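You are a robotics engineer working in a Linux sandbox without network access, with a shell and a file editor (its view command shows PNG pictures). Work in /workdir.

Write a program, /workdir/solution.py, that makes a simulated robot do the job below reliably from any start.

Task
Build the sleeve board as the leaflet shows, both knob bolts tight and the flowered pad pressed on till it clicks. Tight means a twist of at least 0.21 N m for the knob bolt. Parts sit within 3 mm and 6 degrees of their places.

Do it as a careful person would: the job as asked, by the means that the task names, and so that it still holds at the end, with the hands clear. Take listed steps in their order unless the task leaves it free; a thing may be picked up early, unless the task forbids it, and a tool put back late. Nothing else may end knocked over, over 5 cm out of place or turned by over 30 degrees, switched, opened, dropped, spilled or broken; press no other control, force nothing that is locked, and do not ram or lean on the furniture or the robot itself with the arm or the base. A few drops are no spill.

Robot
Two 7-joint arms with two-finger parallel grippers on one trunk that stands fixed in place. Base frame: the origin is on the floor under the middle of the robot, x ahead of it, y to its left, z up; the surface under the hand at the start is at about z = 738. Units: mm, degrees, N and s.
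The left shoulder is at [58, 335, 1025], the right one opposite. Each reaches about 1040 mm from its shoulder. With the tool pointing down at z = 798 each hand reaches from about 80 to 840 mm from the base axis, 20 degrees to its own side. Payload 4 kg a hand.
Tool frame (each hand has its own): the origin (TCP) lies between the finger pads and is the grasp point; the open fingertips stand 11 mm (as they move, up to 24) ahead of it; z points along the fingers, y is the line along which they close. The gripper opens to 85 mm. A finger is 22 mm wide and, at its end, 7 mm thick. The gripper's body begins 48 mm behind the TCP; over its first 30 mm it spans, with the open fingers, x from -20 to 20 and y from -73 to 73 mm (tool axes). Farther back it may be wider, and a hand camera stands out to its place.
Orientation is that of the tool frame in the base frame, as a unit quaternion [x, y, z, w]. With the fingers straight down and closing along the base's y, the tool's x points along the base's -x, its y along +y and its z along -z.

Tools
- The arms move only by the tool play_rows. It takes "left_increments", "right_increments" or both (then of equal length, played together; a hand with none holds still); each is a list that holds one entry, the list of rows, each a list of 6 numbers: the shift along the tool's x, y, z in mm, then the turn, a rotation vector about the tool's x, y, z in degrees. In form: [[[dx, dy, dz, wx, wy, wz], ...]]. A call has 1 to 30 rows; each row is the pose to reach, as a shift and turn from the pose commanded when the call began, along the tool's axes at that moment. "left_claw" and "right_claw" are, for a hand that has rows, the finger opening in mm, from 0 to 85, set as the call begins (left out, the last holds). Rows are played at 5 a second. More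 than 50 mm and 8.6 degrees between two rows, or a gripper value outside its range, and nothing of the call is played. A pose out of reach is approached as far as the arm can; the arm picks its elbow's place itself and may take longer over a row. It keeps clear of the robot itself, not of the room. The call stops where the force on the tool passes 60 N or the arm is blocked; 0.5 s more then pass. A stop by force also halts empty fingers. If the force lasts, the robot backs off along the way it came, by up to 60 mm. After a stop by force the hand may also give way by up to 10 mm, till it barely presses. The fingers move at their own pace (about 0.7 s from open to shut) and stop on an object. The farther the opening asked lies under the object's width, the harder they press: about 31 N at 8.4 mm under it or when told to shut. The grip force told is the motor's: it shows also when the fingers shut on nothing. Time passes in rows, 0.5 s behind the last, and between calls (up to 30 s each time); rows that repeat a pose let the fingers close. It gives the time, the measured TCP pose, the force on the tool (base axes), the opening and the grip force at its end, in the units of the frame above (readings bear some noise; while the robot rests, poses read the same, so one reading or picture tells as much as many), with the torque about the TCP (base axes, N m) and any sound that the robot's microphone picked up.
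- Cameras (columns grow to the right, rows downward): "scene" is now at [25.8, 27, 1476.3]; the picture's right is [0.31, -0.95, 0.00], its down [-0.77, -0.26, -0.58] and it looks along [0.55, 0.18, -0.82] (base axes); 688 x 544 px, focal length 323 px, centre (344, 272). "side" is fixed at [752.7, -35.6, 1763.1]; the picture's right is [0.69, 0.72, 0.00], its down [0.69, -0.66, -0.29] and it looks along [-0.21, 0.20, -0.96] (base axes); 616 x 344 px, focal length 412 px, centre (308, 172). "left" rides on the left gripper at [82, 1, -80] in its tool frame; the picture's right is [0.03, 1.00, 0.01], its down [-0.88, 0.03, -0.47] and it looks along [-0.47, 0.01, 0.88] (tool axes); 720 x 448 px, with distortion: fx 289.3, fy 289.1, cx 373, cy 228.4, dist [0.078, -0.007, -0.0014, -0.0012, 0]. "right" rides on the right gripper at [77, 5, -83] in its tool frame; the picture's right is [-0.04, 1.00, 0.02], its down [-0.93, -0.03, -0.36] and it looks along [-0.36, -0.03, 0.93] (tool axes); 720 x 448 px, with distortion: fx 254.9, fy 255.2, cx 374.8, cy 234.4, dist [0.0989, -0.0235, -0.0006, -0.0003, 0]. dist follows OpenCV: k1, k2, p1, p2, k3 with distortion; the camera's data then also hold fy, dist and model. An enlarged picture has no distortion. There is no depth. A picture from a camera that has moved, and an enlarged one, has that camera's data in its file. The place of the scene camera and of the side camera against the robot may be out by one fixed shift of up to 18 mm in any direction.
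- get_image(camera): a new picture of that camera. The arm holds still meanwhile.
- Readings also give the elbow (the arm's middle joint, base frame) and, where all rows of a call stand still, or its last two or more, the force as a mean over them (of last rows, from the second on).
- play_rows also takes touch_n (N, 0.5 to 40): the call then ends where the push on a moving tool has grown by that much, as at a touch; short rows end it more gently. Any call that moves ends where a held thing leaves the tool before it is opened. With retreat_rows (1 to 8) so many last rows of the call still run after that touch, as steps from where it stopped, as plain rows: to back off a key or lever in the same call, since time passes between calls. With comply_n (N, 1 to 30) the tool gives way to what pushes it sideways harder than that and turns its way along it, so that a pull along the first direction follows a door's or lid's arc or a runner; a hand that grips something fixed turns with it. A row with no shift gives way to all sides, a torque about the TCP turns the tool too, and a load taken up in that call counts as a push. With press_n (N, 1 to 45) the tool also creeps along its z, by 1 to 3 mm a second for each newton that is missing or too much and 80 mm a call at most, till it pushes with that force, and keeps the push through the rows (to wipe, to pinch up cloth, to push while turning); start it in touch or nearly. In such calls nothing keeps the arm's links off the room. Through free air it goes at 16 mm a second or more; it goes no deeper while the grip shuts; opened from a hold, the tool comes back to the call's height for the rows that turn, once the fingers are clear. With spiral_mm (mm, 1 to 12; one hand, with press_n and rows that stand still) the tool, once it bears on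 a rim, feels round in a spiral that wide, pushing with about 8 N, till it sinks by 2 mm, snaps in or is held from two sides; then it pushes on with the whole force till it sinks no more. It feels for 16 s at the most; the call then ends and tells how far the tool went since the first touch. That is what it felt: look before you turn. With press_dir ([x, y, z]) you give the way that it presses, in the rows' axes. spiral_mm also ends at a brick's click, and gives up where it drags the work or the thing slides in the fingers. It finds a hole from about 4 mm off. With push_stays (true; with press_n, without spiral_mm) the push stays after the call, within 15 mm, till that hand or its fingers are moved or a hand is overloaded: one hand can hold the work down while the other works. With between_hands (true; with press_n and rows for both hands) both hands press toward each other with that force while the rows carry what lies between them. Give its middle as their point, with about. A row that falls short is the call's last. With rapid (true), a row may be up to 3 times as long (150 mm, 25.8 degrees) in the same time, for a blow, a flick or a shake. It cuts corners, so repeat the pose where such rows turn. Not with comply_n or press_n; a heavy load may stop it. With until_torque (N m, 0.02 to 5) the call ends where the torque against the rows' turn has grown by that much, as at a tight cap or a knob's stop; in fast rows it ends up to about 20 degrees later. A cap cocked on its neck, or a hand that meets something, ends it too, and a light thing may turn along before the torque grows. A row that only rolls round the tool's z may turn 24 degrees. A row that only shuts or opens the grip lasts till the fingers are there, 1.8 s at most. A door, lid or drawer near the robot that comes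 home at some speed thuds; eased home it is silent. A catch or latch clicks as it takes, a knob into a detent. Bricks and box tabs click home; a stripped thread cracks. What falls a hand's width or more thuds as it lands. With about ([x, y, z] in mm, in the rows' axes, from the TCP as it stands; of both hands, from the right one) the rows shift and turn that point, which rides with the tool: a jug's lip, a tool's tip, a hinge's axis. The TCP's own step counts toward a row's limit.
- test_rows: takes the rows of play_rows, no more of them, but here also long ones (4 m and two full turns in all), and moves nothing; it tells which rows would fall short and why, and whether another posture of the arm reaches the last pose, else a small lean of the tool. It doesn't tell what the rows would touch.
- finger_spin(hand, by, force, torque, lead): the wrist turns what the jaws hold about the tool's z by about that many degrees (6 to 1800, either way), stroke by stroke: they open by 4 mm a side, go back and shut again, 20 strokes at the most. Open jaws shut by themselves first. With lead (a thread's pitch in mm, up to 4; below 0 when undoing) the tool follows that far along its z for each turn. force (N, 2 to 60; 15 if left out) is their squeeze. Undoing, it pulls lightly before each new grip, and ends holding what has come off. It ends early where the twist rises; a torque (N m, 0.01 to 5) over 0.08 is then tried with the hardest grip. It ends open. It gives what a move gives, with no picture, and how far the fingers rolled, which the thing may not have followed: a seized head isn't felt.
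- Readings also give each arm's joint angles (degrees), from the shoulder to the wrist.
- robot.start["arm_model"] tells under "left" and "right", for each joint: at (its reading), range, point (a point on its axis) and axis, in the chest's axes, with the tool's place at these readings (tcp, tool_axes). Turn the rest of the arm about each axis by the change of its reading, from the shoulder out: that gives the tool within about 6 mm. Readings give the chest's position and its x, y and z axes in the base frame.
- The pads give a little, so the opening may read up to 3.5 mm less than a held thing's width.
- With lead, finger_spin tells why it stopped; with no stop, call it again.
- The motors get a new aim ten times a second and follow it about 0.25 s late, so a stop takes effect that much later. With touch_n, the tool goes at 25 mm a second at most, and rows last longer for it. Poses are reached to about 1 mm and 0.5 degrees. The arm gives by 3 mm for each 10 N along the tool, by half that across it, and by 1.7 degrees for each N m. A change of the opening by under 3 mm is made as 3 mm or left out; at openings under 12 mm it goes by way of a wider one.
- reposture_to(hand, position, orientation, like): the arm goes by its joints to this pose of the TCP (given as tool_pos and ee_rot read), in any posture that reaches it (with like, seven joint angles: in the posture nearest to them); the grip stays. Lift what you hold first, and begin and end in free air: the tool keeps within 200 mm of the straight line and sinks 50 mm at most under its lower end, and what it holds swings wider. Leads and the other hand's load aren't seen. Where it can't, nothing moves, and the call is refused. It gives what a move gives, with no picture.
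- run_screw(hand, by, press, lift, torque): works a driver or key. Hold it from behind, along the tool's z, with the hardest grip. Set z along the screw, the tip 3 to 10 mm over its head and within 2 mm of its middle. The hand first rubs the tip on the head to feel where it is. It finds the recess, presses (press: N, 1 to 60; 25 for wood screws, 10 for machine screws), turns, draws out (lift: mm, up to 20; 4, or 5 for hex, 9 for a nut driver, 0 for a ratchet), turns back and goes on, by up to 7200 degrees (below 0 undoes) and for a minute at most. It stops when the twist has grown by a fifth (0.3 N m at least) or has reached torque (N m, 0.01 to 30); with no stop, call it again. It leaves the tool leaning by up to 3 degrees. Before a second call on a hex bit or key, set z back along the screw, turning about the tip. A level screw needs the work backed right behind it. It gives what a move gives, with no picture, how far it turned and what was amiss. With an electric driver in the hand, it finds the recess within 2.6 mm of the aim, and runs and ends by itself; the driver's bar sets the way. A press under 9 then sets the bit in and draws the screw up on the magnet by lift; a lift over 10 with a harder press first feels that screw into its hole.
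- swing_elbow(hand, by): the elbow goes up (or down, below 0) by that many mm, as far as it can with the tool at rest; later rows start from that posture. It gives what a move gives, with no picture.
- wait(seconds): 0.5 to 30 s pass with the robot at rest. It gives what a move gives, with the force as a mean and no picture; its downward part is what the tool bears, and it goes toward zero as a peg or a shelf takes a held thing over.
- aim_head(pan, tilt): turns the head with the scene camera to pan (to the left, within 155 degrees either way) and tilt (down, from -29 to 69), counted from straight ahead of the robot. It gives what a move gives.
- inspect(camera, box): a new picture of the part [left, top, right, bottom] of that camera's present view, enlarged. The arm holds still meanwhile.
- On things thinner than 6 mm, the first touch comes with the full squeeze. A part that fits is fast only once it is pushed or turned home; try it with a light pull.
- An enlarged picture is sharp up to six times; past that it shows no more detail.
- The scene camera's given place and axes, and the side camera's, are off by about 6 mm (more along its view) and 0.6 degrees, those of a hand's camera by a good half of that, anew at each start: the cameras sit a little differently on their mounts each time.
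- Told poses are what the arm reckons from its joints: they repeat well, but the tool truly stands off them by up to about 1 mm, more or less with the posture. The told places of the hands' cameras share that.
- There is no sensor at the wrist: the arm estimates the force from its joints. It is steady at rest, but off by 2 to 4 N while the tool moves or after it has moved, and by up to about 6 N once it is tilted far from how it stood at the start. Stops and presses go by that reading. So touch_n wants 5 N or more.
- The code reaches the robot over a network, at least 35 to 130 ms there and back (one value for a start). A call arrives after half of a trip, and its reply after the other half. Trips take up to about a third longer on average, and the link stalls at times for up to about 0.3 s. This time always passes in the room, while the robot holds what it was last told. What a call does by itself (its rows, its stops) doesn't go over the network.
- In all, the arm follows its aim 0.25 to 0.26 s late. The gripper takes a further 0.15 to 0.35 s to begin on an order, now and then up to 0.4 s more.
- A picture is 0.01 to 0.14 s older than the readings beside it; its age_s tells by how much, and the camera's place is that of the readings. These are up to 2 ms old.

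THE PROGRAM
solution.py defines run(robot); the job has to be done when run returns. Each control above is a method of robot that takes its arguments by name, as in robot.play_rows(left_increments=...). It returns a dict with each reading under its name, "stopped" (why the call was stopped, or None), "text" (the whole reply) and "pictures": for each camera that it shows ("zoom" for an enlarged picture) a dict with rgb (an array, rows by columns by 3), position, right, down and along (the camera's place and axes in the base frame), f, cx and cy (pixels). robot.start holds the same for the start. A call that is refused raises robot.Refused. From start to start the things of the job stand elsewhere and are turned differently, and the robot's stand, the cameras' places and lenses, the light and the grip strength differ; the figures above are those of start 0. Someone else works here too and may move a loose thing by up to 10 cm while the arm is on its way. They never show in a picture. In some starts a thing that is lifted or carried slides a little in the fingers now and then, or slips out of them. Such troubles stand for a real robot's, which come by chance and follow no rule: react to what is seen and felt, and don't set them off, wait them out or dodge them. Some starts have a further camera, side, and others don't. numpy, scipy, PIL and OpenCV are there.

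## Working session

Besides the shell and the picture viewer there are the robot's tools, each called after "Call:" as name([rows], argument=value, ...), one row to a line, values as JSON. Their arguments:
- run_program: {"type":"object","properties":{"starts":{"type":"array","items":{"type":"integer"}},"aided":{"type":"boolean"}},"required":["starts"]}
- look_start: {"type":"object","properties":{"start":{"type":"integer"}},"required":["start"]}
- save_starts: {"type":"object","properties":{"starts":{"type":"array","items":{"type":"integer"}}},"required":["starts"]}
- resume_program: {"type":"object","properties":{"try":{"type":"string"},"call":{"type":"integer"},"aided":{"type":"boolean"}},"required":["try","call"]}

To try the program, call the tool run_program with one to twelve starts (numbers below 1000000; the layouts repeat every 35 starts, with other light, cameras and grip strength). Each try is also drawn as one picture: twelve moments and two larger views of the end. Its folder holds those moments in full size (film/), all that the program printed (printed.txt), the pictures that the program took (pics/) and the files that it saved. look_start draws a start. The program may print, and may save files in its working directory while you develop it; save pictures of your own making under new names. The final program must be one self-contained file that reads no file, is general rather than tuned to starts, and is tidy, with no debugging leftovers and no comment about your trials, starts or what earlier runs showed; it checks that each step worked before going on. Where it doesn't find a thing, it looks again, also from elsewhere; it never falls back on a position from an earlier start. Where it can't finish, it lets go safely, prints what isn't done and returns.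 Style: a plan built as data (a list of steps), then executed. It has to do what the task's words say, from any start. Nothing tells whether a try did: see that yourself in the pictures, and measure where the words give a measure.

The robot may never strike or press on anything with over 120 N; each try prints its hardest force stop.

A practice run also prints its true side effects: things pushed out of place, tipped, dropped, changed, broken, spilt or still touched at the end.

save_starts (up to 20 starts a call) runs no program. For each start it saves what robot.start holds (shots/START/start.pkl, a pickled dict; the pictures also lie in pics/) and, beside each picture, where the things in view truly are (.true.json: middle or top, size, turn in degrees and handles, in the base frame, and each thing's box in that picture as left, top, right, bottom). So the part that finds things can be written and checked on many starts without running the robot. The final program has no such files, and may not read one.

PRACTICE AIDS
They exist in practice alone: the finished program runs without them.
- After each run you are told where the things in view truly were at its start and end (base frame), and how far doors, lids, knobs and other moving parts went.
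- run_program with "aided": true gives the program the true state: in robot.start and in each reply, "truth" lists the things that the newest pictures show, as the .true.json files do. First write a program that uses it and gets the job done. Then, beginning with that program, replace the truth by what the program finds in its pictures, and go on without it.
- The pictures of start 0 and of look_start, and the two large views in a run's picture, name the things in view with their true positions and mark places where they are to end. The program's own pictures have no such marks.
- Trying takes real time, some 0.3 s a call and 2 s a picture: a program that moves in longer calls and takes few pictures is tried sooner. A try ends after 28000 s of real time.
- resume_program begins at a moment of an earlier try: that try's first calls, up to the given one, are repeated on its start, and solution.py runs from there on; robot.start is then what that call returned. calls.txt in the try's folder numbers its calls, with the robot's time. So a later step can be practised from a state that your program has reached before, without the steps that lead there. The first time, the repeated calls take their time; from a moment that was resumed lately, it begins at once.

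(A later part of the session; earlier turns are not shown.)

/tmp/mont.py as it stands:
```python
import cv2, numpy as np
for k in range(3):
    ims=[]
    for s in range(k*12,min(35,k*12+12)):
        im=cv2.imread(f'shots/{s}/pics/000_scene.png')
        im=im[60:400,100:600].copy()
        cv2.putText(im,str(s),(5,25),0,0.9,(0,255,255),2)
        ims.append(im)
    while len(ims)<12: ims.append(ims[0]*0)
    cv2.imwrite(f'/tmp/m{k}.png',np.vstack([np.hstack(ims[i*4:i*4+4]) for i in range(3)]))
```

View /tmp/a.png

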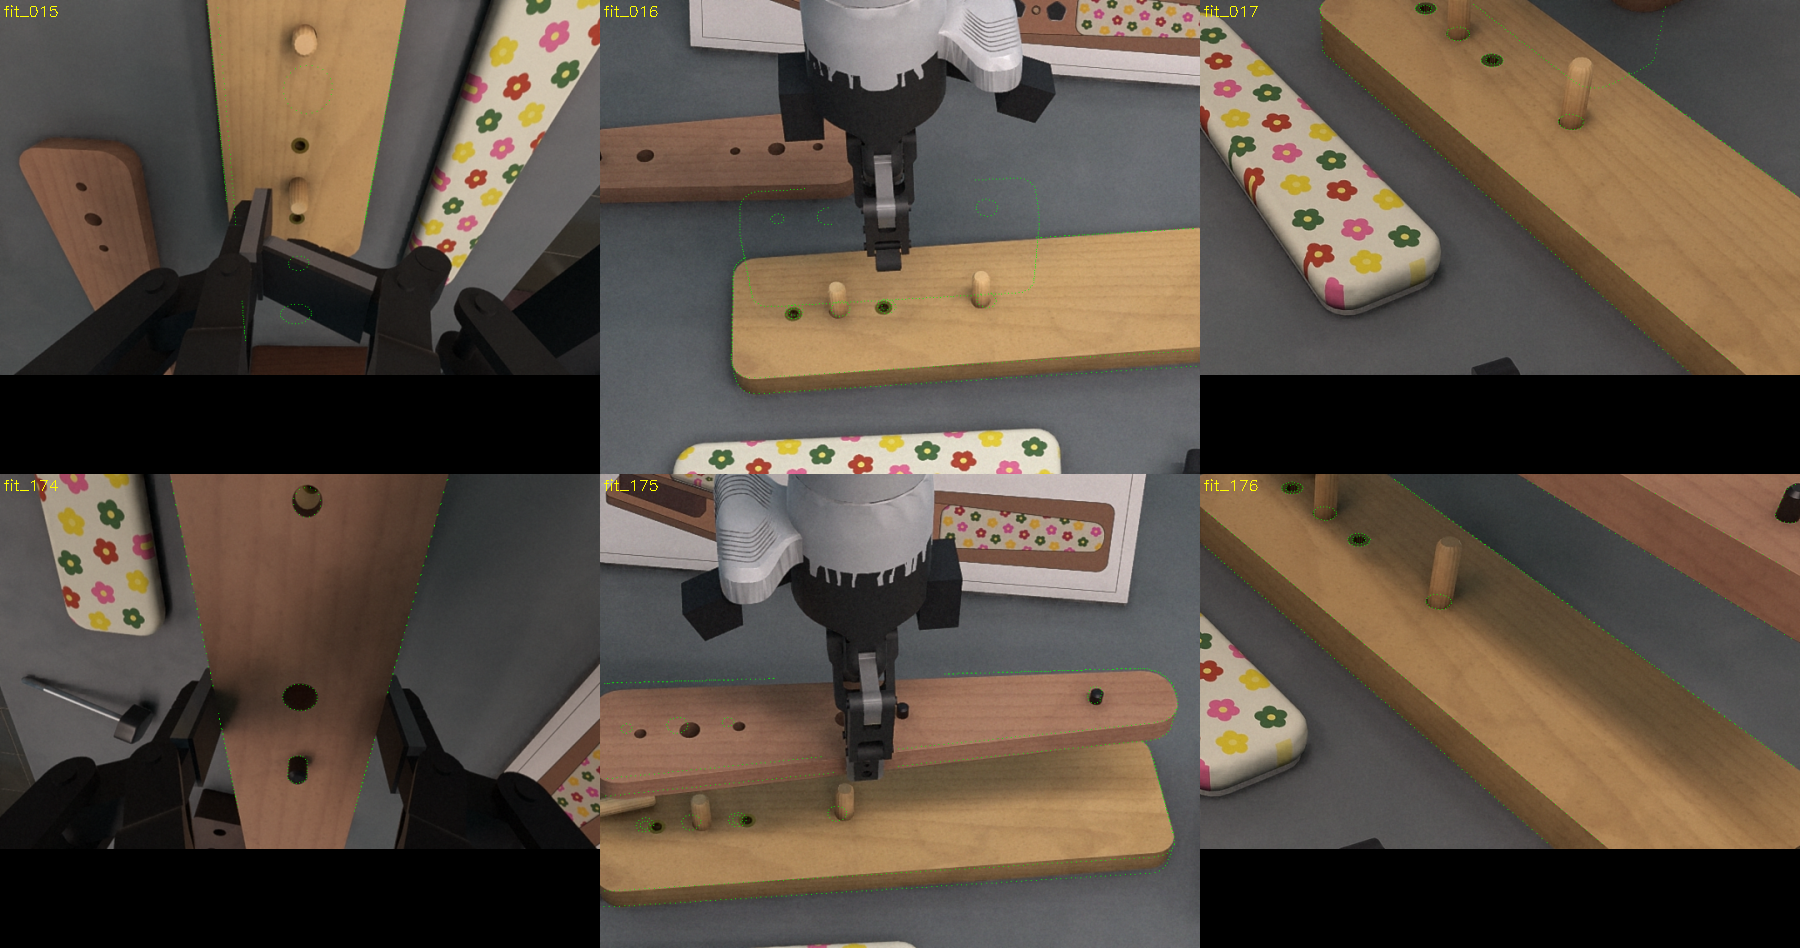

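```bash
cd /workdir; ls -la . src dev runs; cat src/10_math.py src/20_shapes.py
```

```text
.:
total 68
drwxr-xr-x  8 agent agent  4096 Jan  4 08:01 .
drwxr-xr-x 22 root  root   4096 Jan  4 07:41 ..
drwxr-xr-x  2 agent agent  4096 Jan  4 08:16 dev
drwxr-xr-x  2 agent agent  4096 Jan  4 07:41 pics
drwxr-xr-x 13 agent agent  4096 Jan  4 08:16 runs
drwxr-xr-x 45 agent agent  4096 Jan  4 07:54 shots
-rw-r--r--  1 agent agent 34313 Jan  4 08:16 solution.py
drwxr-xr-x  2 agent agent  4096 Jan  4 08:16 src
drwxr-xr-x  3 agent agent  4096 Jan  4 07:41 start0

dev:
total 56
drwxr-xr-x 2 agent agent 4096 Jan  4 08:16 .
drwxr-xr-x 8 agent agent 4096 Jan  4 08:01 ..
-rw-r--r-- 1 agent agent 3242 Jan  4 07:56 base0.py
-rw-r--r-- 1 agent agent 2408 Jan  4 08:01 e1.py
-rw-r--r-- 1 agent agent 2076 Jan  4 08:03 e2.py
-rw-r--r-- 1 agent agent 1236 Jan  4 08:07 e3.py
-rw-r--r-- 1 agent agent 2837 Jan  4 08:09 e4.py
-rw-r--r-- 1 agent agent 1377 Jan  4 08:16 e5.py
-rw-r--r-- 1 agent agent 7294 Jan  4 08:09 exp_base.py
-rw-r--r-- 1 agent agent 8821 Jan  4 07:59 geo.py
-rw-r--r-- 1 agent agent  569 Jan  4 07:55 mont.py

runs:
total 52
drwxr-xr-x 13 agent agent 4096 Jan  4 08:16 .
drwxr-xr-x  8 agent agent 4096 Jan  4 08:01 ..
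drwxr-xr-x  4 agent agent 4096 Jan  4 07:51 003_start0
drwxr-xr-x  4 agent agent 4096 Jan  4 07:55 005_start0
drwxr-xr-x  4 agent agent 4096 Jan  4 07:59 006_start0
drwxr-xr-x  4 agent agent 4096 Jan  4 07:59 006_start35
drwxr-xr-x  4 agent agent 4096 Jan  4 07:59 006_start70
drwxr-xr-x  4 agent agent 4096 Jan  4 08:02 007_start0
drwxr-xr-x  4 agent agent 4096 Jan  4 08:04 008_start0
drwxr-xr-x  4 agent agent 4096 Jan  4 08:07 009_start0
drwxr-xr-x  4 agent agent 4096 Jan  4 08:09 010_start0
drwxr-xr-x  4 agent agent 4096 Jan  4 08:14 011_start0
drwxr-xr-x  4 agent agent 4096 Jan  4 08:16 012_start17

src:
total 48
drwxr-xr-x 2 agent agent  4096 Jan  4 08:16 .
drwxr-xr-x 8 agent agent  4096 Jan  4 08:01 ..
-rw-r--r-- 1 agent agent  2561 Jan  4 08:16 10_math.py
-rw-r--r-- 1 agent agent  8236 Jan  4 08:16 20_shapes.py
-rw-r--r-- 1 agent agent 11231 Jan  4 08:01 30_fit.py
-rw-r--r-- 1 agent agent 10908 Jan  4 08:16 40_robot.py
"""Builds the sleeve board: dowels, riser, dowels, board, washers, knob bolts, pad.

Every part has a wire model that is fitted to the edges in the pictures. The job is the list
PLAN at the end of this file; each step is carried out, checked and, if need be, tried again.
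Lengths are in mm, angles in degrees, poses are 4 x 4 matrices in the robot's base frame.
"""
import functools
import itertools
from dataclasses import dataclass

import cv2
import numpy as np
from scipy.spatial import ConvexHull
from scipy.spatial.transform import Rotation

X, Y, Z = np.eye(3)


class Trouble(Exception):
    """A step went otherwise than planned; it may be tried again."""


# ---------------------------------------------------------------- geometry

def norm(v):
    return np.linalg.norm(v, axis=-1)


def unit(v):
    v = np.asarray(v, float)
    return v / np.maximum(norm(v), 1e-9)[..., None]


def rot(vector):
    return cv2.Rodrigues(np.radians(np.asarray(vector, float)))[0]


def rotvec(R):
    return Rotation.from_matrix(R[:3, :3]).as_rotvec(degrees=True)


def pose(R=np.eye(3), p=(0, 0, 0)):
    T = np.eye(4)
    T[:3, :3], T[:3, 3] = R, p
    return T


def inverse(T):
    return pose(T[:3, :3].T, -T[:3, :3].T @ T[:3, 3])


def apply(T, points):
    return np.asarray(points, float) @ T[:3, :3].T + T[:3, 3]


def shifted(T, by):
    return pose(T[:3, :3], T[:3, 3] + by)


def turned(T, vector, about):
    """T turned by a rotation vector round the point `about`."""
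    R = rot(vector)
    return pose(R, about - R @ about) @ T


def heading(v):
    return np.degrees(np.arctan2(v[1], v[0]))


def towards(angle):
    return np.array([np.cos(np.radians(angle)), np.sin(np.radians(angle)), 0])


def wrap(angle):
    return (angle + 180) % 360 - 180


def angle_between(a, b):
    return np.degrees(np.arccos(np.clip(unit(a) @ unit(b), -1, 1)))


def swing(a, b):
    """The shortest turn that takes direction a to direction b."""
    return unit(np.cross(a, b)) * angle_between(a, b)


def flat(x, y, z, yaw=0.0):
    return pose(rot(Z * yaw), (x, y, z))


def downward(yaw, lean=(0, 0, 0)):
    """Tool axes: fingers down, camera side at `yaw`, then leant by a level rotation vector."""
    return rot(lean) @ rot(Z * yaw) @ np.diag([1.0, -1, -1])


def yaw_and_lean(T):
    lean = swing(-Z, T[:3, 2])
    return heading(rot(-lean) @ T[:3, 0]), lean


def spread(limit, step):
    """Values from -limit to limit, the small ones first."""
    count = int(limit / step + 1e-6)
    return sorted(np.arange(-count, count + 1) * float(step), key=abs)
# ---------------------------------------------------------------- the kit
# Nominal sizes. The whole kit shares one scale, which is measured on the plank. The long parts
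# have their origin under the first bolt hole and x along their length, so that in the finished
# board their frames differ only in height.

BOLT_HOLES, DOWEL_HOLES, STUDS = (0, 60), (30, 125), (160, 280)
PLANK_H, RISER_H, BOARD_H, PAD_H, WASHER_H, DOWEL_H = 18, 60, 16, 18, 3, 40
SHAFT_L, KNOB_H, KNOB_R, STUD_H = 88, 18, 15, 8
PAD_ENDS = (88, 328)
WASHER_POSTS = ((-35, 0, 42), (35, 0, 42))


def circle(x, y, r, corners=24):
    t = np.arange(corners) * 2 * np.pi / corners
    r *= 1 + (np.pi / corners) ** 2 / 3
    return np.c_[x + r * np.cos(t), y + r * np.sin(t)]


def outline(x0, x1, w0, w1, r0, r1, inset=0.0):
    """A trapezoid from x0 (width w0, corner radius r0) to x1 (w1, r1)."""
    slope = np.arctan2((w0 - w1) / 2, x1 - x0)
    side = []
    for x, r, start, end in ((x1 - r1, r1, 0, np.pi / 2 - slope), (x0 + r0, r0, np.pi / 2 - slope, np.pi)):
        y = w0 / 2 - (x - x0) * np.tan(slope) - r / np.cos(slope)
        t = np.linspace(start, end, 6)
        side.extend(np.c_[x + (r - inset) * np.cos(t), y + (r - inset) * np.sin(t)])
    return np.vstack([side, np.array(side[::-1]) * (1, -1)])


def at_height(xy, z):
    return np.c_[xy, np.full(len(xy), float(z))]


def prism(xy, z0, z1):
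    return np.vstack([at_height(xy, z0), at_height(xy, z1)])


def lathed(profile, x=0.0, y=0.0):
    return np.vstack([at_height(circle(x, y, r), z) for z, r in profile])


def box(xs, ys, zs):
    return np.array(list(itertools.product(xs, ys, zs)), float)


class Solid:
    """A convex body. Its silhouette is matched with the pictures if `drawn`."""

    def __init__(self, corners, drawn=True):
        self.corners, self.drawn = corners, drawn
        self.planes = np.unique(ConvexHull(corners).equations.round(4), axis=0)
        self.centre = (corners.min(0) + corners.max(0)) / 2
        self.radius = norm(corners - self.centre).max()

    def heights(self, points):
        return points @ self.planes[:, :3].T + self.planes[:, 3]

    def hides(self, eye, points, skin):
        """Which lines of sight from `eye` to `points` pass deeper than `skin` through the body."""
        hidden = norm(np.cross(unit(points - eye), self.centre - eye)) < self.radius - skin
        start = self.heights(eye) + skin
        change = self.heights(points[hidden]) + skin - start
        change[np.abs(change) < 1e-9] = 1e-9
        share = -start / change
        enters = np.where(change < 0, share, 0).max(1, initial=0)
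        leaves = np.where(change > 0, share, 1).min(1, initial=1)
        hidden[hidden] = enters < leaves
        return hidden


class Shape:
    """Solids, and rings: sharp edges that lie on their upper faces."""

    def __init__(self, solids, rings=(), is_round=False):
        self.solids, self.rings, self.is_round = solids, rings, is_round
        corners = np.vstack([solid.corners for solid in solids])
        self.low, self.high = corners.min(0), corners.max(0)
        self.centre = (self.low + self.high) / 2
        self.radius = norm(corners - self.centre).max()

    def cloud(self):
        """Points spread over the surface."""
        spacing = np.clip(self.radius / 25, 3, 12)
        points = []
        for solid in self.solids:
            for a, b, c in solid.corners[ConvexHull(solid.corners).simplices]:
                count = int(max(norm(b - a), norm(c - a), norm(c - b)) / spacing) + 1
                i, j = np.triu_indices(count + 1)
                points.append(a + np.outer(i / count, b - a) + np.outer(1 - j / count, c - a))
        points = np.vstack(points)
        return points[np.unique((points / spacing).round(), axis=0, return_index=True)[1]]


def holes(places, r, z, y=0.0):
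    return [at_height(circle(x, y, r), z) for x in places]


def kit_shapes():
    plank = outline(-40, 340, 100.1, 100.1, 15, 15)
    riser = outline(-22, 155.6, 43.6, 43.6, 11.2, 11.2)
    board = outline(-30, 330, 76, 42.2, 18, 18)
    stand = outline(-80, 80, 150, 150, 5, 5)
    pad = [at_height(outline(*PAD_ENDS, 64.4, 41.5, 15.3, 18.8, inset), z)
           for z, inset in ((0, 0), (11.4, 0), (13.9, 0.5), (16.1, 1.9), (17.5, 4.1), (PAD_H, 6.6))]
    stud = ((BOARD_H, 3.75), (BOARD_H + STUD_H - 1.3, 3.75), (BOARD_H + STUD_H - 0.3, 2.75))
    return {
        "plank": Shape([Solid(prism(plank, 0, PLANK_H))],
                       [at_height(plank, PLANK_H), *holes(DOWEL_HOLES, 6.15, PLANK_H),
                        *holes(BOLT_HOLES, 5.7, PLANK_H), *holes(BOLT_HOLES, 3.25, PLANK_H)]),
        "riser": Shape([Solid(prism(riser, 0.4, RISER_H - 0.4))],
                       holes(DOWEL_HOLES, 6.45, RISER_H - 0.4) + holes(BOLT_HOLES, 3.8, RISER_H - 0.4)),
        "board": Shape([Solid(prism(board, 0, BOARD_H))] + [Solid(lathed(stud, x)) for x in STUDS],
                       [at_height(board, BOARD_H), *holes(DOWEL_HOLES, 6.15, BOARD_H),
                        *holes(BOLT_HOLES, 3.5, BOARD_H)]),
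        "pad": Shape([Solid(np.vstack(pad))]),
        "stand": Shape([Solid(prism(stand, 0, 30))]
                       + [Solid(lathed(((30, 6), (z, 6)), x, y), False) for x, y, z in WASHER_POSTS],
                       holes((-60, -20, 20, 60), 6.75, 30, -45) + holes((-35, 35), 3.45, 30, 50.4)),
        "dowel": Shape([Solid(lathed(((0, 4.6), (1.5, 5.9), (DOWEL_H - 1.5, 5.9), (DOWEL_H, 4.6))))],
                       is_round=True),
        "washer": Shape([Solid(lathed(((0, 12), (WASHER_H, 12))))],
                        holes([0], 12, WASHER_H) + holes([0], 3.35, WASHER_H), True),
        "bolt": Shape([Solid(lathed(((0, 2.3), (0.8, 2.9), (SHAFT_L, 2.9)))),
                       Solid(lathed(((SHAFT_L, KNOB_R), (SHAFT_L + KNOB_H, KNOB_R))), False)], is_round=True),
    }


SHAPES = kit_shapes()


@dataclass(eq=False)
class Thing:
    kind: str
    shape: Shape
    pose: np.ndarray
    scale: float = 1.0

    def point(self, local):
        return apply(self.pose, np.asarray(local, float) * self.scale)

    def local(self, points):
        return apply(inverse(self.pose), points) / self.scale

    @property
    def centre(self):
        return self.point(self.shape.centre)

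    @property
    def tilt(self):
        return angle_between(self.pose[:3, 2], Z)

    def at(self, new_pose):
        return Thing(self.kind, self.shape, new_pose, self.scale)

    def distance(self, points):
        """A lower bound of each point's distance from the thing, negative inside it."""
        local = self.local(points)
        gap = norm(np.maximum(np.maximum(self.shape.low - local, local - self.shape.high), 0))
        near = gap < 20
        if near.any():
            exact = np.min([solid.heights(local[near]).max(1) for solid in self.shape.solids], axis=0)
            gap[near] = np.where(gap[near] > 0, np.maximum(exact, gap[near]), exact)
        return gap * self.scale

    def hides(self, eye, points, skin):
        eye, points = self.local(eye), self.local(points)
        return np.any([solid.hides(eye, points, skin) for solid in self.shape.solids], axis=0)


def fingertip(opening):
    """How far the fingertips stand ahead of the tool's origin; they swing on links."""
    return 11 + 0.94 * (np.sqrt(57.15 ** 2 - (opening / 2 - 4.9) ** 2) - 43.04)


def hand_boxes(opening, camera):
    """The gripper and the wrist as (x, y, z) ranges in the tool frame; the camera comes last."""
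    tip, half = fingertip(opening), opening / 2
    boxes = []
    for side in (-1, 1):
        boxes += [((-11, 11), (side * half, side * (half + 7.5)), (tip - 19, tip)),
                  ((-12, 12), (side * half, side * (half + 18)), (tip - 40, tip - 19)),
                  ((-19, 19), (side * half, side * (half * 0.6 + 46)), (-50, tip - 40))]
    boxes += [((-22, 22), (-73, 73), (-82, -50)), ((-42, 42), (-46, 46), (-140, -70)),
              ((-60, -35), (-22, 22), (-110, -62)), ((-46, 85), (-48, 48), (-175, -135)),
              ((-46, 46), (-46, 46), (-350, -175)),
              ((35, camera[0] + 28), (camera[1] - 18, camera[1] + 18), (camera[2] - 40, camera[2] + 8))]
    return np.sort(np.array(boxes, float), axis=2)
```

```bash
cd /workdir; cat src/30_fit.py src/40_robot.py
```

```text
# ---------------------------------------------------------------- fitting models to pictures

EDGE = 0.02   # change of log colour per pixel from which an edge counts fully


def told_pose(picture):
    u, _, vt = np.linalg.svd(np.c_[picture["right"], picture["down"], picture["along"]])
    return pose(u @ vt, picture["position"])


def sample(image, pixels):
    """The image at pixels (..., 2), interpolated; zero outside."""
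    grid = pixels.reshape(-1, pixels.shape[-2], 2).astype(np.float32)
    return cv2.remap(image, grid, None, cv2.INTER_LINEAR).reshape(*pixels.shape[:-1], -1)


class View:
    """A picture without distortion, and the pose of its camera, good to about `slack` mm."""

    def __init__(self, picture, correction, slack, hands):
        self.rgb, self.f = picture["rgb"], picture["f"]
        self.middle = np.array([picture["cx"], picture["cy"]]) - 0.5
        self.size = np.array(self.rgb.shape[1::-1])
        self.told = told_pose(picture)
        self.pose = self.told @ correction
        self.slack, self.hands = slack, hands
        red, green, blue = np.log(cv2.GaussianBlur(self.rgb.astype(np.float32), (0, 0), 1.0) + 25).transpose(2, 0, 1)
        self.colour = np.dstack([(red + green + blue) / 3, red - blue, green - (red + blue) / 2])
        dx, dy = (cv2.Sobel(self.colour, cv2.CV_32F, *order, scale=1 / 8) for order in ((1, 0), (0, 1)))
        xx, yy, xy = (dx * dx).sum(2), (dy * dy).sum(2), (dx * dy).sum(2)
        self.directions = np.dstack([xx - yy, 2 * xy]) / (xx + yy + EDGE ** 2)[..., None]

    @property
    def eye(self):
        return self.pose[:3, 3]

    def project(self, points):
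        local = (points - self.eye) @ self.pose[:3, :3]
        return local[..., :2] / np.maximum(local[..., 2:], 5) * self.f + self.middle

    def pixel_size(self, point):
        return max((point - self.eye) @ self.pose[:3, 2], 60) / self.f

    def on_level(self, pixels, z):
        """Where the lines of sight through pixels meet the level z."""
        rays = np.insert((pixels - self.middle) / self.f, 2, 1, axis=-1) @ self.pose[:3, :3].T
        return self.eye + rays * (z - self.eye[2]) / np.minimum(rays[..., 2:], -1e-3)

    def shows(self, points, others=()):
        """Which points lie in the picture with no hand or other thing in front of them."""
        pixels = self.project(points)
        shown = np.all((pixels > 4) & (pixels < self.size - 5), axis=1)
        for thing in (*self.hands, *others):
            if shown.any():
                shown[shown] = ~thing.hides(self.eye, points[shown], -0.6 if thing.kind == "hand" else 0.7)
        return shown

    def contour(self, thing, others=(), spacing=4):
        """Points on the thing's visible edges, and the edges' directions there."""
        loops = [thing.point(ring) for ring in thing.shape.rings]
        for solid in thing.shape.solids:
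            if solid.drawn:
                corners = thing.point(solid.corners)
                hull = cv2.convexHull(self.project(corners).astype(np.float32), returnPoints=False)
                loops.append(corners[hull[:, 0]])
        step = spacing * self.pixel_size(thing.centre)
        points, tangents = [], []
        for loop in loops:
            sides = np.roll(loop, -1, axis=0) - loop
            run = np.r_[0, np.cumsum(norm(sides))]
            count = int(np.clip(run[-1] / step, 10, 1200 / spacing))
            along = (np.arange(count) + 0.5) * run[-1] / count
            side = np.searchsorted(run, along) - 1
            tangents.append(unit(sides[side]))
            points.append(loop[side] + tangents[-1] * (along - run[side])[:, None])
        points, tangents = np.vstack(points), np.vstack(tangents)
        shown = self.shows(points, [thing, *(other for other in others if other is not thing)])
        return points[shown], tangents[shown]

    def normals(self, points, tangents):
        along = unit(self.project(points + 0.1 * tangents) - self.project(points))
        return np.stack([along[..., 1], -along[..., 0]], axis=-1)

    def agreement(self, points, tangents, blur):
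        """From -1 to 1 for each point: whether the picture has an edge there that runs its way."""
        field = self.directions
        if blur > 1:
            field = cv2.GaussianBlur(field, (0, 0), blur) * np.float32(np.hypot(1, blur / 2.5))
        nx, ny = np.moveaxis(self.normals(points, tangents), -1, 0)
        seen = sample(field, self.project(points))
        return np.clip(seen[..., 0] * (nx * nx - ny * ny) + seen[..., 1] * 2 * nx * ny, -1, 1)

    def nearest_edges(self, points, tangents, reach):
        """Searches across the contour: the normals, the edges' offsets in pixels, and their weights."""
        pixels, normals = self.project(points), self.normals(points, tangents)
        steps = np.arange(-np.ceil(reach) - 1, np.ceil(reach) + 1.1, 0.5)
        line = np.clip(pixels[:, None] + normals[:, None] * steps[:, None], 0, self.size - 1)
        profile = sample(self.colour, line)
        slope = norm(profile[:, 2:] - profile[:, :-2])
        before, here, after = slope[:, :-2], slope[:, 1:-1], slope[:, 2:]
        steps = steps[2:-2]
        merit = (here >= before) * (here >= after) * np.sqrt(here) * np.exp(-0.7 * (steps / reach) ** 2)
        best = np.arange(len(points)), merit.argmax(1)
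        bend = np.minimum(before[best] - 2 * here[best] + after[best], -1e-9)
        offsets = steps[best[1]] + np.clip(0.25 * (before[best] - after[best]) / bend, -0.5, 0.5)
        return normals, offsets, (merit[best] > 0) * np.clip(1.4 * here[best] / EDGE - 0.25, 0, 1)


def match(thing, views, others=()):
    """The share of the thing's visible contour that the pictures bear out."""
    found = []
    for view in views:
        points, tangents = view.contour(thing, others)
        if len(points):
            near = max(1.2, 0.35 / view.pixel_size(thing.centre))
            _, offsets, weights = view.nearest_edges(points, tangents, 2 * near)
            found.extend((np.abs(offsets) < near) & (weights > 0.15))
    return float(np.mean(found)) if len(found) > 12 else 0.0


def best_pose(thing, views, poses, tolerance, others=()):
    """Sets the thing to that of several nearby poses whose edges agree best with the pictures."""
    poses = np.array(poses)
    moves = poses @ inverse(thing.pose)
    scores = []
    for view in views:
        points, tangents = view.contour(thing, others, spacing=8)
        if len(points) > 5:
            turns = moves[:, :3, :3].transpose(0, 2, 1)
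            blur = 0.6 * tolerance / view.pixel_size(thing.centre)
            scores.append(view.agreement(points @ turns + moves[:, None, :3, 3], tangents @ turns, blur).mean(1))
    if not scores:
        return 0.0
    scores = np.mean(scores, axis=0)
    thing.pose = poses[scores.argmax()]
    return float(scores.max())


def search(thing, views, reach, turn, others=(), axes=np.eye(3), pivot=None):
    """A search over shifts along the first two `axes` and turns about the third, coarse to fine."""
    a, b, c = axes
    while True:
        step = reach / 4
        turn_step = max(np.degrees(step / thing.shape.radius), turn / 6)
        about = thing.centre if pivot is None else pivot
        turns = [turned(thing.pose, c * angle, about) for angle in spread(turn, turn_step)]
        poses = [shifted(T, a * i + b * j) for T in turns for i in spread(reach, step) for j in spread(reach, step)]
        score = best_pose(thing, views, poses, step, others)
        if step < 0.7:
            return score
        reach, turn = 1.5 * step, min(turn, 1.5 * turn_step)


@dataclass
class Body:
    """Things that move as one in a fit, and how freely: along and about `axes`, round `pivot`."""
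    things: list
    shift: tuple
    turn: tuple
    axes: np.ndarray = None
    pivot: np.ndarray = None


def fit(bodies, views, others=(), reaches=(1.5, 1.0, 0.6, 0.4, 0.3), scale=0.0, mount=(0.0, 0.0)):
    """Moves the bodies till their contours lie on the pictures' edges.

    Each view may shift by its slack. `scale` frees the size of the things, `mount` the seat
    (mm, degrees) of the one camera that took all the views. `reaches` is how far edges are
    sought in each round.
    """
    freedom = np.concatenate([np.r_[body.shift, np.radians(body.turn)] for body in bodies]
                             + [[view.slack] * 3 for view in views]
                             + [[mount[0]] * 3, [np.radians(mount[1])] * 3, [scale]])
    first_view = 6 * len(bodies)
    others = list({*others, *(thing for body in bodies for thing in body.things)})
    axes = [np.eye(3) if body.axes is None else body.axes for body in bodies]
    total = np.zeros(len(freedom))
    for reach in reaches:
        pivots = [body.things[0].centre if body.pivot is None else body.pivot for body in bodies]
        rows, misses, trust, widths = [], [], [], []
        for (v, view), (b, body) in itertools.product(enumerate(views), enumerate(bodies)):
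            for thing in body.things:
                points, tangents = view.contour(thing, others)
                if not len(points):
                    continue
                pixels = max(reach / view.pixel_size(points.mean(0)), 1.5 + reach)
                normals, offsets, weights = view.nearest_edges(points, tangents, pixels)
                local = apply(inverse(view.pose), points)
                slant = (normals * local[:, :2]).sum(1) / local[:, 2]
                in_camera = np.c_[normals, -slant] * view.f / local[:, 2:]
                pull, lever = in_camera @ view.pose[:3, :3].T, points - pivots[b]
                row = np.zeros((len(points), len(freedom)))
                row[:, 6 * b:6 * b + 6] = np.c_[pull @ axes[b], np.cross(lever, pull) @ axes[b]]
                row[:, first_view + 3 * v:first_view + 3 * v + 3] = -pull
                row[:, -7:] = np.c_[-in_camera, -np.cross(local, in_camera), (pull * lever).sum(1)]
                rows.append(row * freedom)
                misses.append(offsets)
                trust.append(weights)
                widths.append(np.full(len(points), 0.45 * pixels))
        if not rows:
            return
        rows, misses, trust, widths = map(np.concatenate, (rows, misses, trust, widths))
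        step = np.zeros(len(freedom))
        for leniency in (2.0, 1.4, 1.0, 1.0):
            weights = trust / (1 + ((misses - rows @ step) / (leniency * widths)) ** 2) ** 2
            step = np.linalg.solve(rows.T @ (rows * weights[:, None]) + np.eye(len(step)),
                                   rows.T @ (weights * misses) - total)
        total += step
        step = step * freedom
        for b, body in enumerate(bodies):
            shift, turn = axes[b] @ step[6 * b:6 * b + 3], axes[b] @ np.degrees(step[6 * b + 3:6 * b + 6])
            for thing in body.things:
                growth = step[-1] * (thing.pose[:3, 3] - pivots[b])
                thing.pose = shifted(turned(thing.pose, turn, pivots[b]), shift + growth)
                thing.scale *= 1 + step[-1]
        for v, view in enumerate(views):
            view.pose = shifted(view.pose, step[first_view + 3 * v:first_view + 3 * v + 3])
            view.pose = view.pose @ pose(rot(np.degrees(step[-4:-1])), step[-7:-4])
# ---------------------------------------------------------------- the robot

class Dropped(Trouble):
    """The held thing has left the fingers."""


class Camera:
    def __init__(self, rig, name, arm=None):
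        self.rig, self.name, self.arm = rig, name, arm
        self.correction = np.eye(4)
        self.slack = 0.25 if arm else 1.0
        self.read_seat()

    def read_seat(self):
        picture = self.rig.call("get_image", camera=self.name)["pictures"][self.name]
        self.seat = inverse(self.carrier) @ told_pose(picture)
        self.f, self.middle = picture["f"], np.array([picture["cx"], picture["cy"]])
        self.size = np.array(picture["rgb"].shape[1::-1], float)

    @property
    def carrier(self):
        return self.arm.tool if self.arm else np.eye(4)

    @property
    def pose(self):
        return self.carrier @ self.seat @ self.correction

    def pixels(self, points):
        local = apply(inverse(self.pose), points)
        return local[..., :2] / np.maximum(local[..., 2:], 5) * self.f + self.middle

    def covers(self, point):
        return bool(np.all((self.pixels(point) > 0.03 * self.size) & (self.pixels(point) < 0.97 * self.size)))

    def enlarge(self, corner, size):
        box = [float(v) for v in (*corner, *(corner + size))]
        return self.rig.call("inspect", camera=self.name, box=box)["pictures"]["zoom"]

    def view(self, picture):
        hands = [arm.body(with_camera=arm is not self.arm) for arm in self.rig.arms]
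        return View(picture, self.correction, self.slack, hands)

    def frame(self, points, tiles=(1, 1)):
        """The corner and the tile size of a part of the picture that holds the points."""
        pixels = np.clip(self.pixels(points), 0, self.size)
        share = np.clip((np.ptp(pixels, axis=0) / self.size / tiles).max(), 1 / 6, 1 / max(tiles))
        whole = self.size * share * tiles
        return np.clip((pixels.min(0) + pixels.max(0) - whole) / 2, 0, self.size - whole + 1e-9), self.size * share

    def look(self, points=None, margin=0.0):
        """A view of the points and so much round them; without points, of everything."""
        if points is None:
            return self.view(self.enlarge(np.zeros(2), self.size))
        around = np.vstack([np.atleast_2d(points) + margin * side for side in (X, -X, Y, -Y, Z, -Z)])
        return self.view(self.enlarge(*self.frame(around)))

    def mosaic(self, points, tiles=(3, 2)):
        """One sharp view of a wide area, put together from enlargements of equal exposure."""
        corner, size = self.frame(points, tiles)
        whole = self.enlarge(np.zeros(2), self.size)
        parts = [self.enlarge(corner + size * (i, j), size) for j in range(tiles[1]) for i in range(tiles[0])]
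        first = parts[0]
        extent = tuple(np.array(first["rgb"].shape[1::-1]) * tiles)

        def onto_mosaic(picture, image):
            zoom = first["f"] / picture["f"]
            shift = [first[c] - 0.5 - zoom * (picture[c] - 0.5) for c in ("cx", "cy")]
            return cv2.warpAffine(image.astype(np.float32), np.c_[np.eye(2) * zoom, shift], extent)

        rgb = onto_mosaic(whole, whole["rgb"])
        for part in parts:
            tile = onto_mosaic(part, part["rgb"])
            inside = onto_mosaic(part, np.ones(part["rgb"].shape[:2])) > 0.99
            rgb[inside] = tile[inside] * rgb[inside].mean(0) / tile[inside].mean(0)
        return self.view({**first, "rgb": rgb})


class Arm:
    WRIST = 309.6                                # from the wrist's centre to the tool's origin
    UPPER, FORE = 421.0, 314.5
    JOINT_GIVE = np.array([0.5] * 4 + [2.0] * 3) * 1e-6    # radians for each N mm
    TOOL_GIVE = np.diag([0.15, 0.15, 0.3])       # mm for each N, in the tool's axes
    NEUTRAL = np.array([0.0, 25, 0, 90, 0, 65, 0])

    def __init__(self, rig, name):
        self.rig, self.name = rig, name
        self.side = 1 if name == "left" else -1
        model = rig.robot.start["arm_model"][name]
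        chest = np.array(rig.state["chest position"])
        self.zero, self.limits = np.array(model["at"]), np.array(model["range"])
        self.points, self.axes = model["point"] + chest, unit(model["axis"])
        self.zero_tool = pose(Rotation.from_matrix(np.transpose(model["tool_axes"])).as_matrix(), model["tcp"] + chest)
        self.shoulder = np.r_[self.points[0, :2], self.points[1, 2]]
        self.camera = Camera(rig, name, self)
        self.held, self.grip = None, None

    def read(self, what):
        return np.array(self.rig.state[f"{self.name}_{what}"], float)

    @property
    def tool(self):
        return pose(Rotation.from_quat(self.read("ee_rot")).as_matrix(), self.read("tool_pos"))

    @property
    def opening(self):
        return float(np.clip(self.read("opening"), 0, 85))

    def boxes(self, opening):
        return hand_boxes(opening, self.camera.seat[:3, 3])

    def body(self, with_camera=True):
        boxes = self.boxes(self.opening)[:None if with_camera else -1]
        return Thing("hand", Shape([Solid(box(*ranges)) for ranges in boxes]), self.tool)

    def forward(self, joints):
        """The tool's pose and the Jacobian at these joint angles."""
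        R, p, points, axes = np.eye(3), np.zeros(3), [], []
        for point, axis, angle in zip(self.points, self.axes, joints - self.zero):
            points.append(R @ point + p)
            axes.append(R @ axis)
            R = R @ rot(axis * angle)
            p = points[-1] - R @ point
        tool = pose(R, p) @ self.zero_tool
        return tool, np.c_[np.cross(axes, tool[:3, 3] - points), axes].T

    def follow(self, poses, joints):
        """The joint angles with which the arm would end a way, or None if it cannot go it."""
        joints = joints.copy()
        weight = np.array([1, 1, 1, 300, 300, 300])
        for goal in poses:
            before = joints.copy()
            for _ in range(8):
                tool, jacobian = self.forward(joints)
                miss = np.r_[goal[:3, 3] - tool[:3, 3], np.radians(rotvec(goal @ inverse(tool)))] * weight
                if norm(miss) < 1:
                    break
                jacobian *= weight[:, None]
                joints += np.degrees(jacobian.T @ np.linalg.solve(jacobian @ jacobian.T + 100 * np.eye(6), miss))
            room = np.minimum(joints - self.limits[:, 0], self.limits[:, 1] - joints)
            room_before = np.minimum(before - self.limits[:, 0], self.limits[:, 1] - before)
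            if norm(miss) >= 1 or np.any((room < 5) & (room < room_before - 0.1)) or np.abs(joints - before).max() > 35:
                return None
        return joints

    def strain(self, tool):
        """0 for a pose that is easily reached with the elbow up, 1 at the edge of what can be."""
        line = tool[:3, 3] - self.WRIST * tool[:3, 2] - self.shoulder
        span = norm(line)
        if not 270 < span < 728:
            return np.inf
        line /= span
        bend = np.arccos((span ** 2 + self.FORE ** 2 - self.UPPER ** 2) / (2 * span * self.FORE))
        forearm = line * np.cos(bend) - unit(Z - line * line[2]) * np.sin(bend)
        twist = abs(wrap(heading(tool[:3, 1]) + 90 - heading(line)))
        return max(0, (span - 680) / 48, (330 - span) / 60, (angle_between(forearm, tool[:3, 2]) - 95) / 15,
                   (twist - 110) / 45)

    def give(self):
        """How far the tool yields to a force on it: a matrix of mm for each N."""
        tool, jacobian = self.forward(self.read("joint angles"))
        return (jacobian[:3] * self.JOINT_GIVE) @ jacobian[:3].T + tool[:3, :3] @ self.TOOL_GIVE @ tool[:3, :3].T

    def play(self, poses, opening=None, **options):
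        """Takes the tool through the poses; returns why it was stopped, or None."""
        if opening is not None:
            options[f"{self.name}_claw"] = float(np.clip(opening, 0, 85))
        for first in range(0, len(poses), 21):
            steps = [inverse(self.tool) @ goal for goal in poses[first:first + 21]]
            rows = [[float(v) for v in (*step[:3, 3], *rotvec(step))] for step in steps]
            stopped = self.rig.call("play_rows", **{f"{self.name}_increments": [rows]}, **options)["stopped"]
            if self.held:
                self.held.pose = self.tool @ self.grip
                if stopped and "left the tool" in stopped:
                    raise Dropped(f"the {self.held.kind} slipped out of the fingers")
            if stopped:
                return stopped
        return None

    def line_to(self, goal, stride=15.0, **options):
        return self.play(between(self.tool, goal, stride, stride / 4), **options)

    def shift(self, by, stride=15.0, **options):
        return self.line_to(shifted(self.tool, by), stride, **options)

    def centre_on(self, goal, within=0.35, tries=6):
        """Trims the tool's place in the level; the joints move in small steps, so it takes some tries."""
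        for attempt in range(tries):
            miss = goal[:3, 3] - self.tool[:3, 3]
            if norm(miss[:2]) < within * (1 + attempt / tries) and abs(miss[2]) < 2 * within:
                break
            self.shift(0.7 * miss)

    def set_fingers(self, opening):
        self.play([self.tool], opening)

    def reposture(self, goal, like):
        self.rig.call("reposture_to", hand=self.name, position=goal[:3, 3].tolist(), like=like.tolist(),
                      orientation=Rotation.from_matrix(goal[:3, :3]).as_quat().tolist())
        if self.held:
            self.held.pose = self.tool @ self.grip


def between(start, goal, stride, turn, long_way=False):
    """Poses from `start` (left out) to `goal`, on a straight line."""
    (yaw, lean), (goal_yaw, goal_lean) = yaw_and_lean(start), yaw_and_lean(goal)
    sweep = wrap(goal_yaw - yaw)
    sweep -= 360 * np.sign(sweep) * long_way
    way = goal[:3, 3] - start[:3, 3]
    count = int(max(norm(way) / stride, (abs(sweep) + norm(goal_lean - lean)) / turn)) + 1
    return [pose(downward(yaw + sweep * t, lean + (goal_lean - lean) * t), start[:3, 3] + way * t)
            for t in np.arange(1, count + 1) / count]


class Rig:
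    """The robot with its latest readings."""

    def __init__(self, robot):
        self.robot, self.state = robot, robot.start
        self.left, self.right = self.arms = Arm(self, "left"), Arm(self, "right")
        self.head = Camera(self, "scene")

    def call(self, control, **arguments):
        try:
            reply = getattr(self.robot, control)(**arguments)
        except self.robot.Refused as refusal:
            raise Trouble(f"{control} was refused: {refusal}") from refusal
        if "left_tool_pos" in reply:
            self.state = reply
        return reply

    def other(self, arm):
        return self.right if arm is self.left else self.left

    def aim_head(self, pan, tilt):
        self.call("aim_head", pan=pan, tilt=tilt)
        self.head.read_seat()
```

```bash
cd /workdir; cat dev/e5.py; cat /tmp/st.py; cat dev/mont.py
```

```text
import pickle
def dump(name,views,extra=None):
    pickle.dump(([dict(rgb=np.clip(v.rgb,0,255).astype(np.uint8),f=v.f,cx=v.middle[0]+.5,cy=v.middle[1]+.5,position=v.told[:3,3],right=v.told[:3,0],down=v.told[:3,1],along=v.told[:3,2],pose=v.pose,slack=v.slack,hands=[(h.pose,[s.corners for s in h.shape.solids]) for h in v.hands]) for v in views],extra),open(name+'.pkl','wb'))
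def run(robot):
    rig=Rig(robot)
    for arm in rig.arms:
        az=-62*arm.side
        W=pose(downward(az+180,swing(-Z,-Z+0.5*towards(az))),(330,500*arm.side,1100))
        T=arm.tool; up=pose(T[:3,:3],(430,T[1,3],1090))
        for lw in(False,True):
            path=between(T,up,40,8)+between(up,W,40,8,lw); q=arm.follow(path,arm.read('joint angles'))
            if q is not None: break
        print(arm.name,lw,q); print(arm.play(path),arm.read('joint angles'),arm.read('elbow'))
        like=arm.follow(between(arm.forward(arm.NEUTRAL)[0],W,40,8),arm.NEUTRAL); print(like,arm.strain(W)); t=rig.state['clock']
        arm.reposture(W,like); print(arm.read('joint angles'),rig.state['clock']-t,rig.state['stopped'],arm.read('elbow'))
    rig.aim_head(4,55)
    vs=[rig.head.mosaic(box((210,960),(-560,660),(738,)))]+[a.camera.look() for a in rig.arms]
    dump('survey',vs,rig.call('get_image',camera='scene')['truth'])
    for i,v in enumerate(vs): cv2.imwrite('v%d.png'%i,v.rgb[:,:,::-1])
import json,glob,pickle
import sys
for s in map(int,sys.argv[1:]):
    th={}
    for f in glob.glob(f'shots/{s}/pics/*.true.json'):
        for t in json.load(open(f))['things']:
            th[(t['name'],tuple(t['centre']))]=t
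    d=pickle.load(open(f'shots/{s}/start.pkl','rb'))
    print('==',s,list(d['pictures']),d['left_tool_pos'],d['right_tool_pos'],d['head pan, tilt'],[ (k,p['rgb'].shape[:2],p['f']) for k,p in d['pictures'].items()])
    out=[]
    for k in sorted(th):
        t=th[k]; c=[int(x) for x in t['centre']]
        if t['name'] in('dowel','washer'): out.append(f"{t['name'][0]}{c}"+(f" TILT{t['tilt']}" if t['tilt'] else ''))
        else: out.append(f"{t['name'].split()[-1]}{c}{[int(x) for x in t['size']]}y{int(t['yaw'])}"+(f" t{t['tilt']}" if t['tilt'] else ''))
    print(' '.join(out).replace(', ',','))
import cv2,glob,sys,numpy as np,os
# usage: mont.py out cols width files...
out,cols,w=sys.argv[1],int(sys.argv[2]),int(sys.argv[3])
ims=[]
for f in sys.argv[4:]:
    i=cv2.imread(f); i=cv2.resize(i,(w,int(i.shape[0]*w/i.shape[1])),interpolation=cv2.INTER_AREA)
    cv2.putText(i,os.path.basename(f)[:-4],(3,16),0,0.5,(0,255,255),1); ims.append(i)
H=max(i.shape[0] for i in ims); ims=[np.pad(i,((0,H-i.shape[0]),(0,0),(0,0))) for i in ims]
while len(ims)%cols: ims.append(ims[0]*0)
cv2.imwrite(out,np.vstack([np.hstack(ims[k:k+cols]) for k in range(0,len(ims),cols)]))
```

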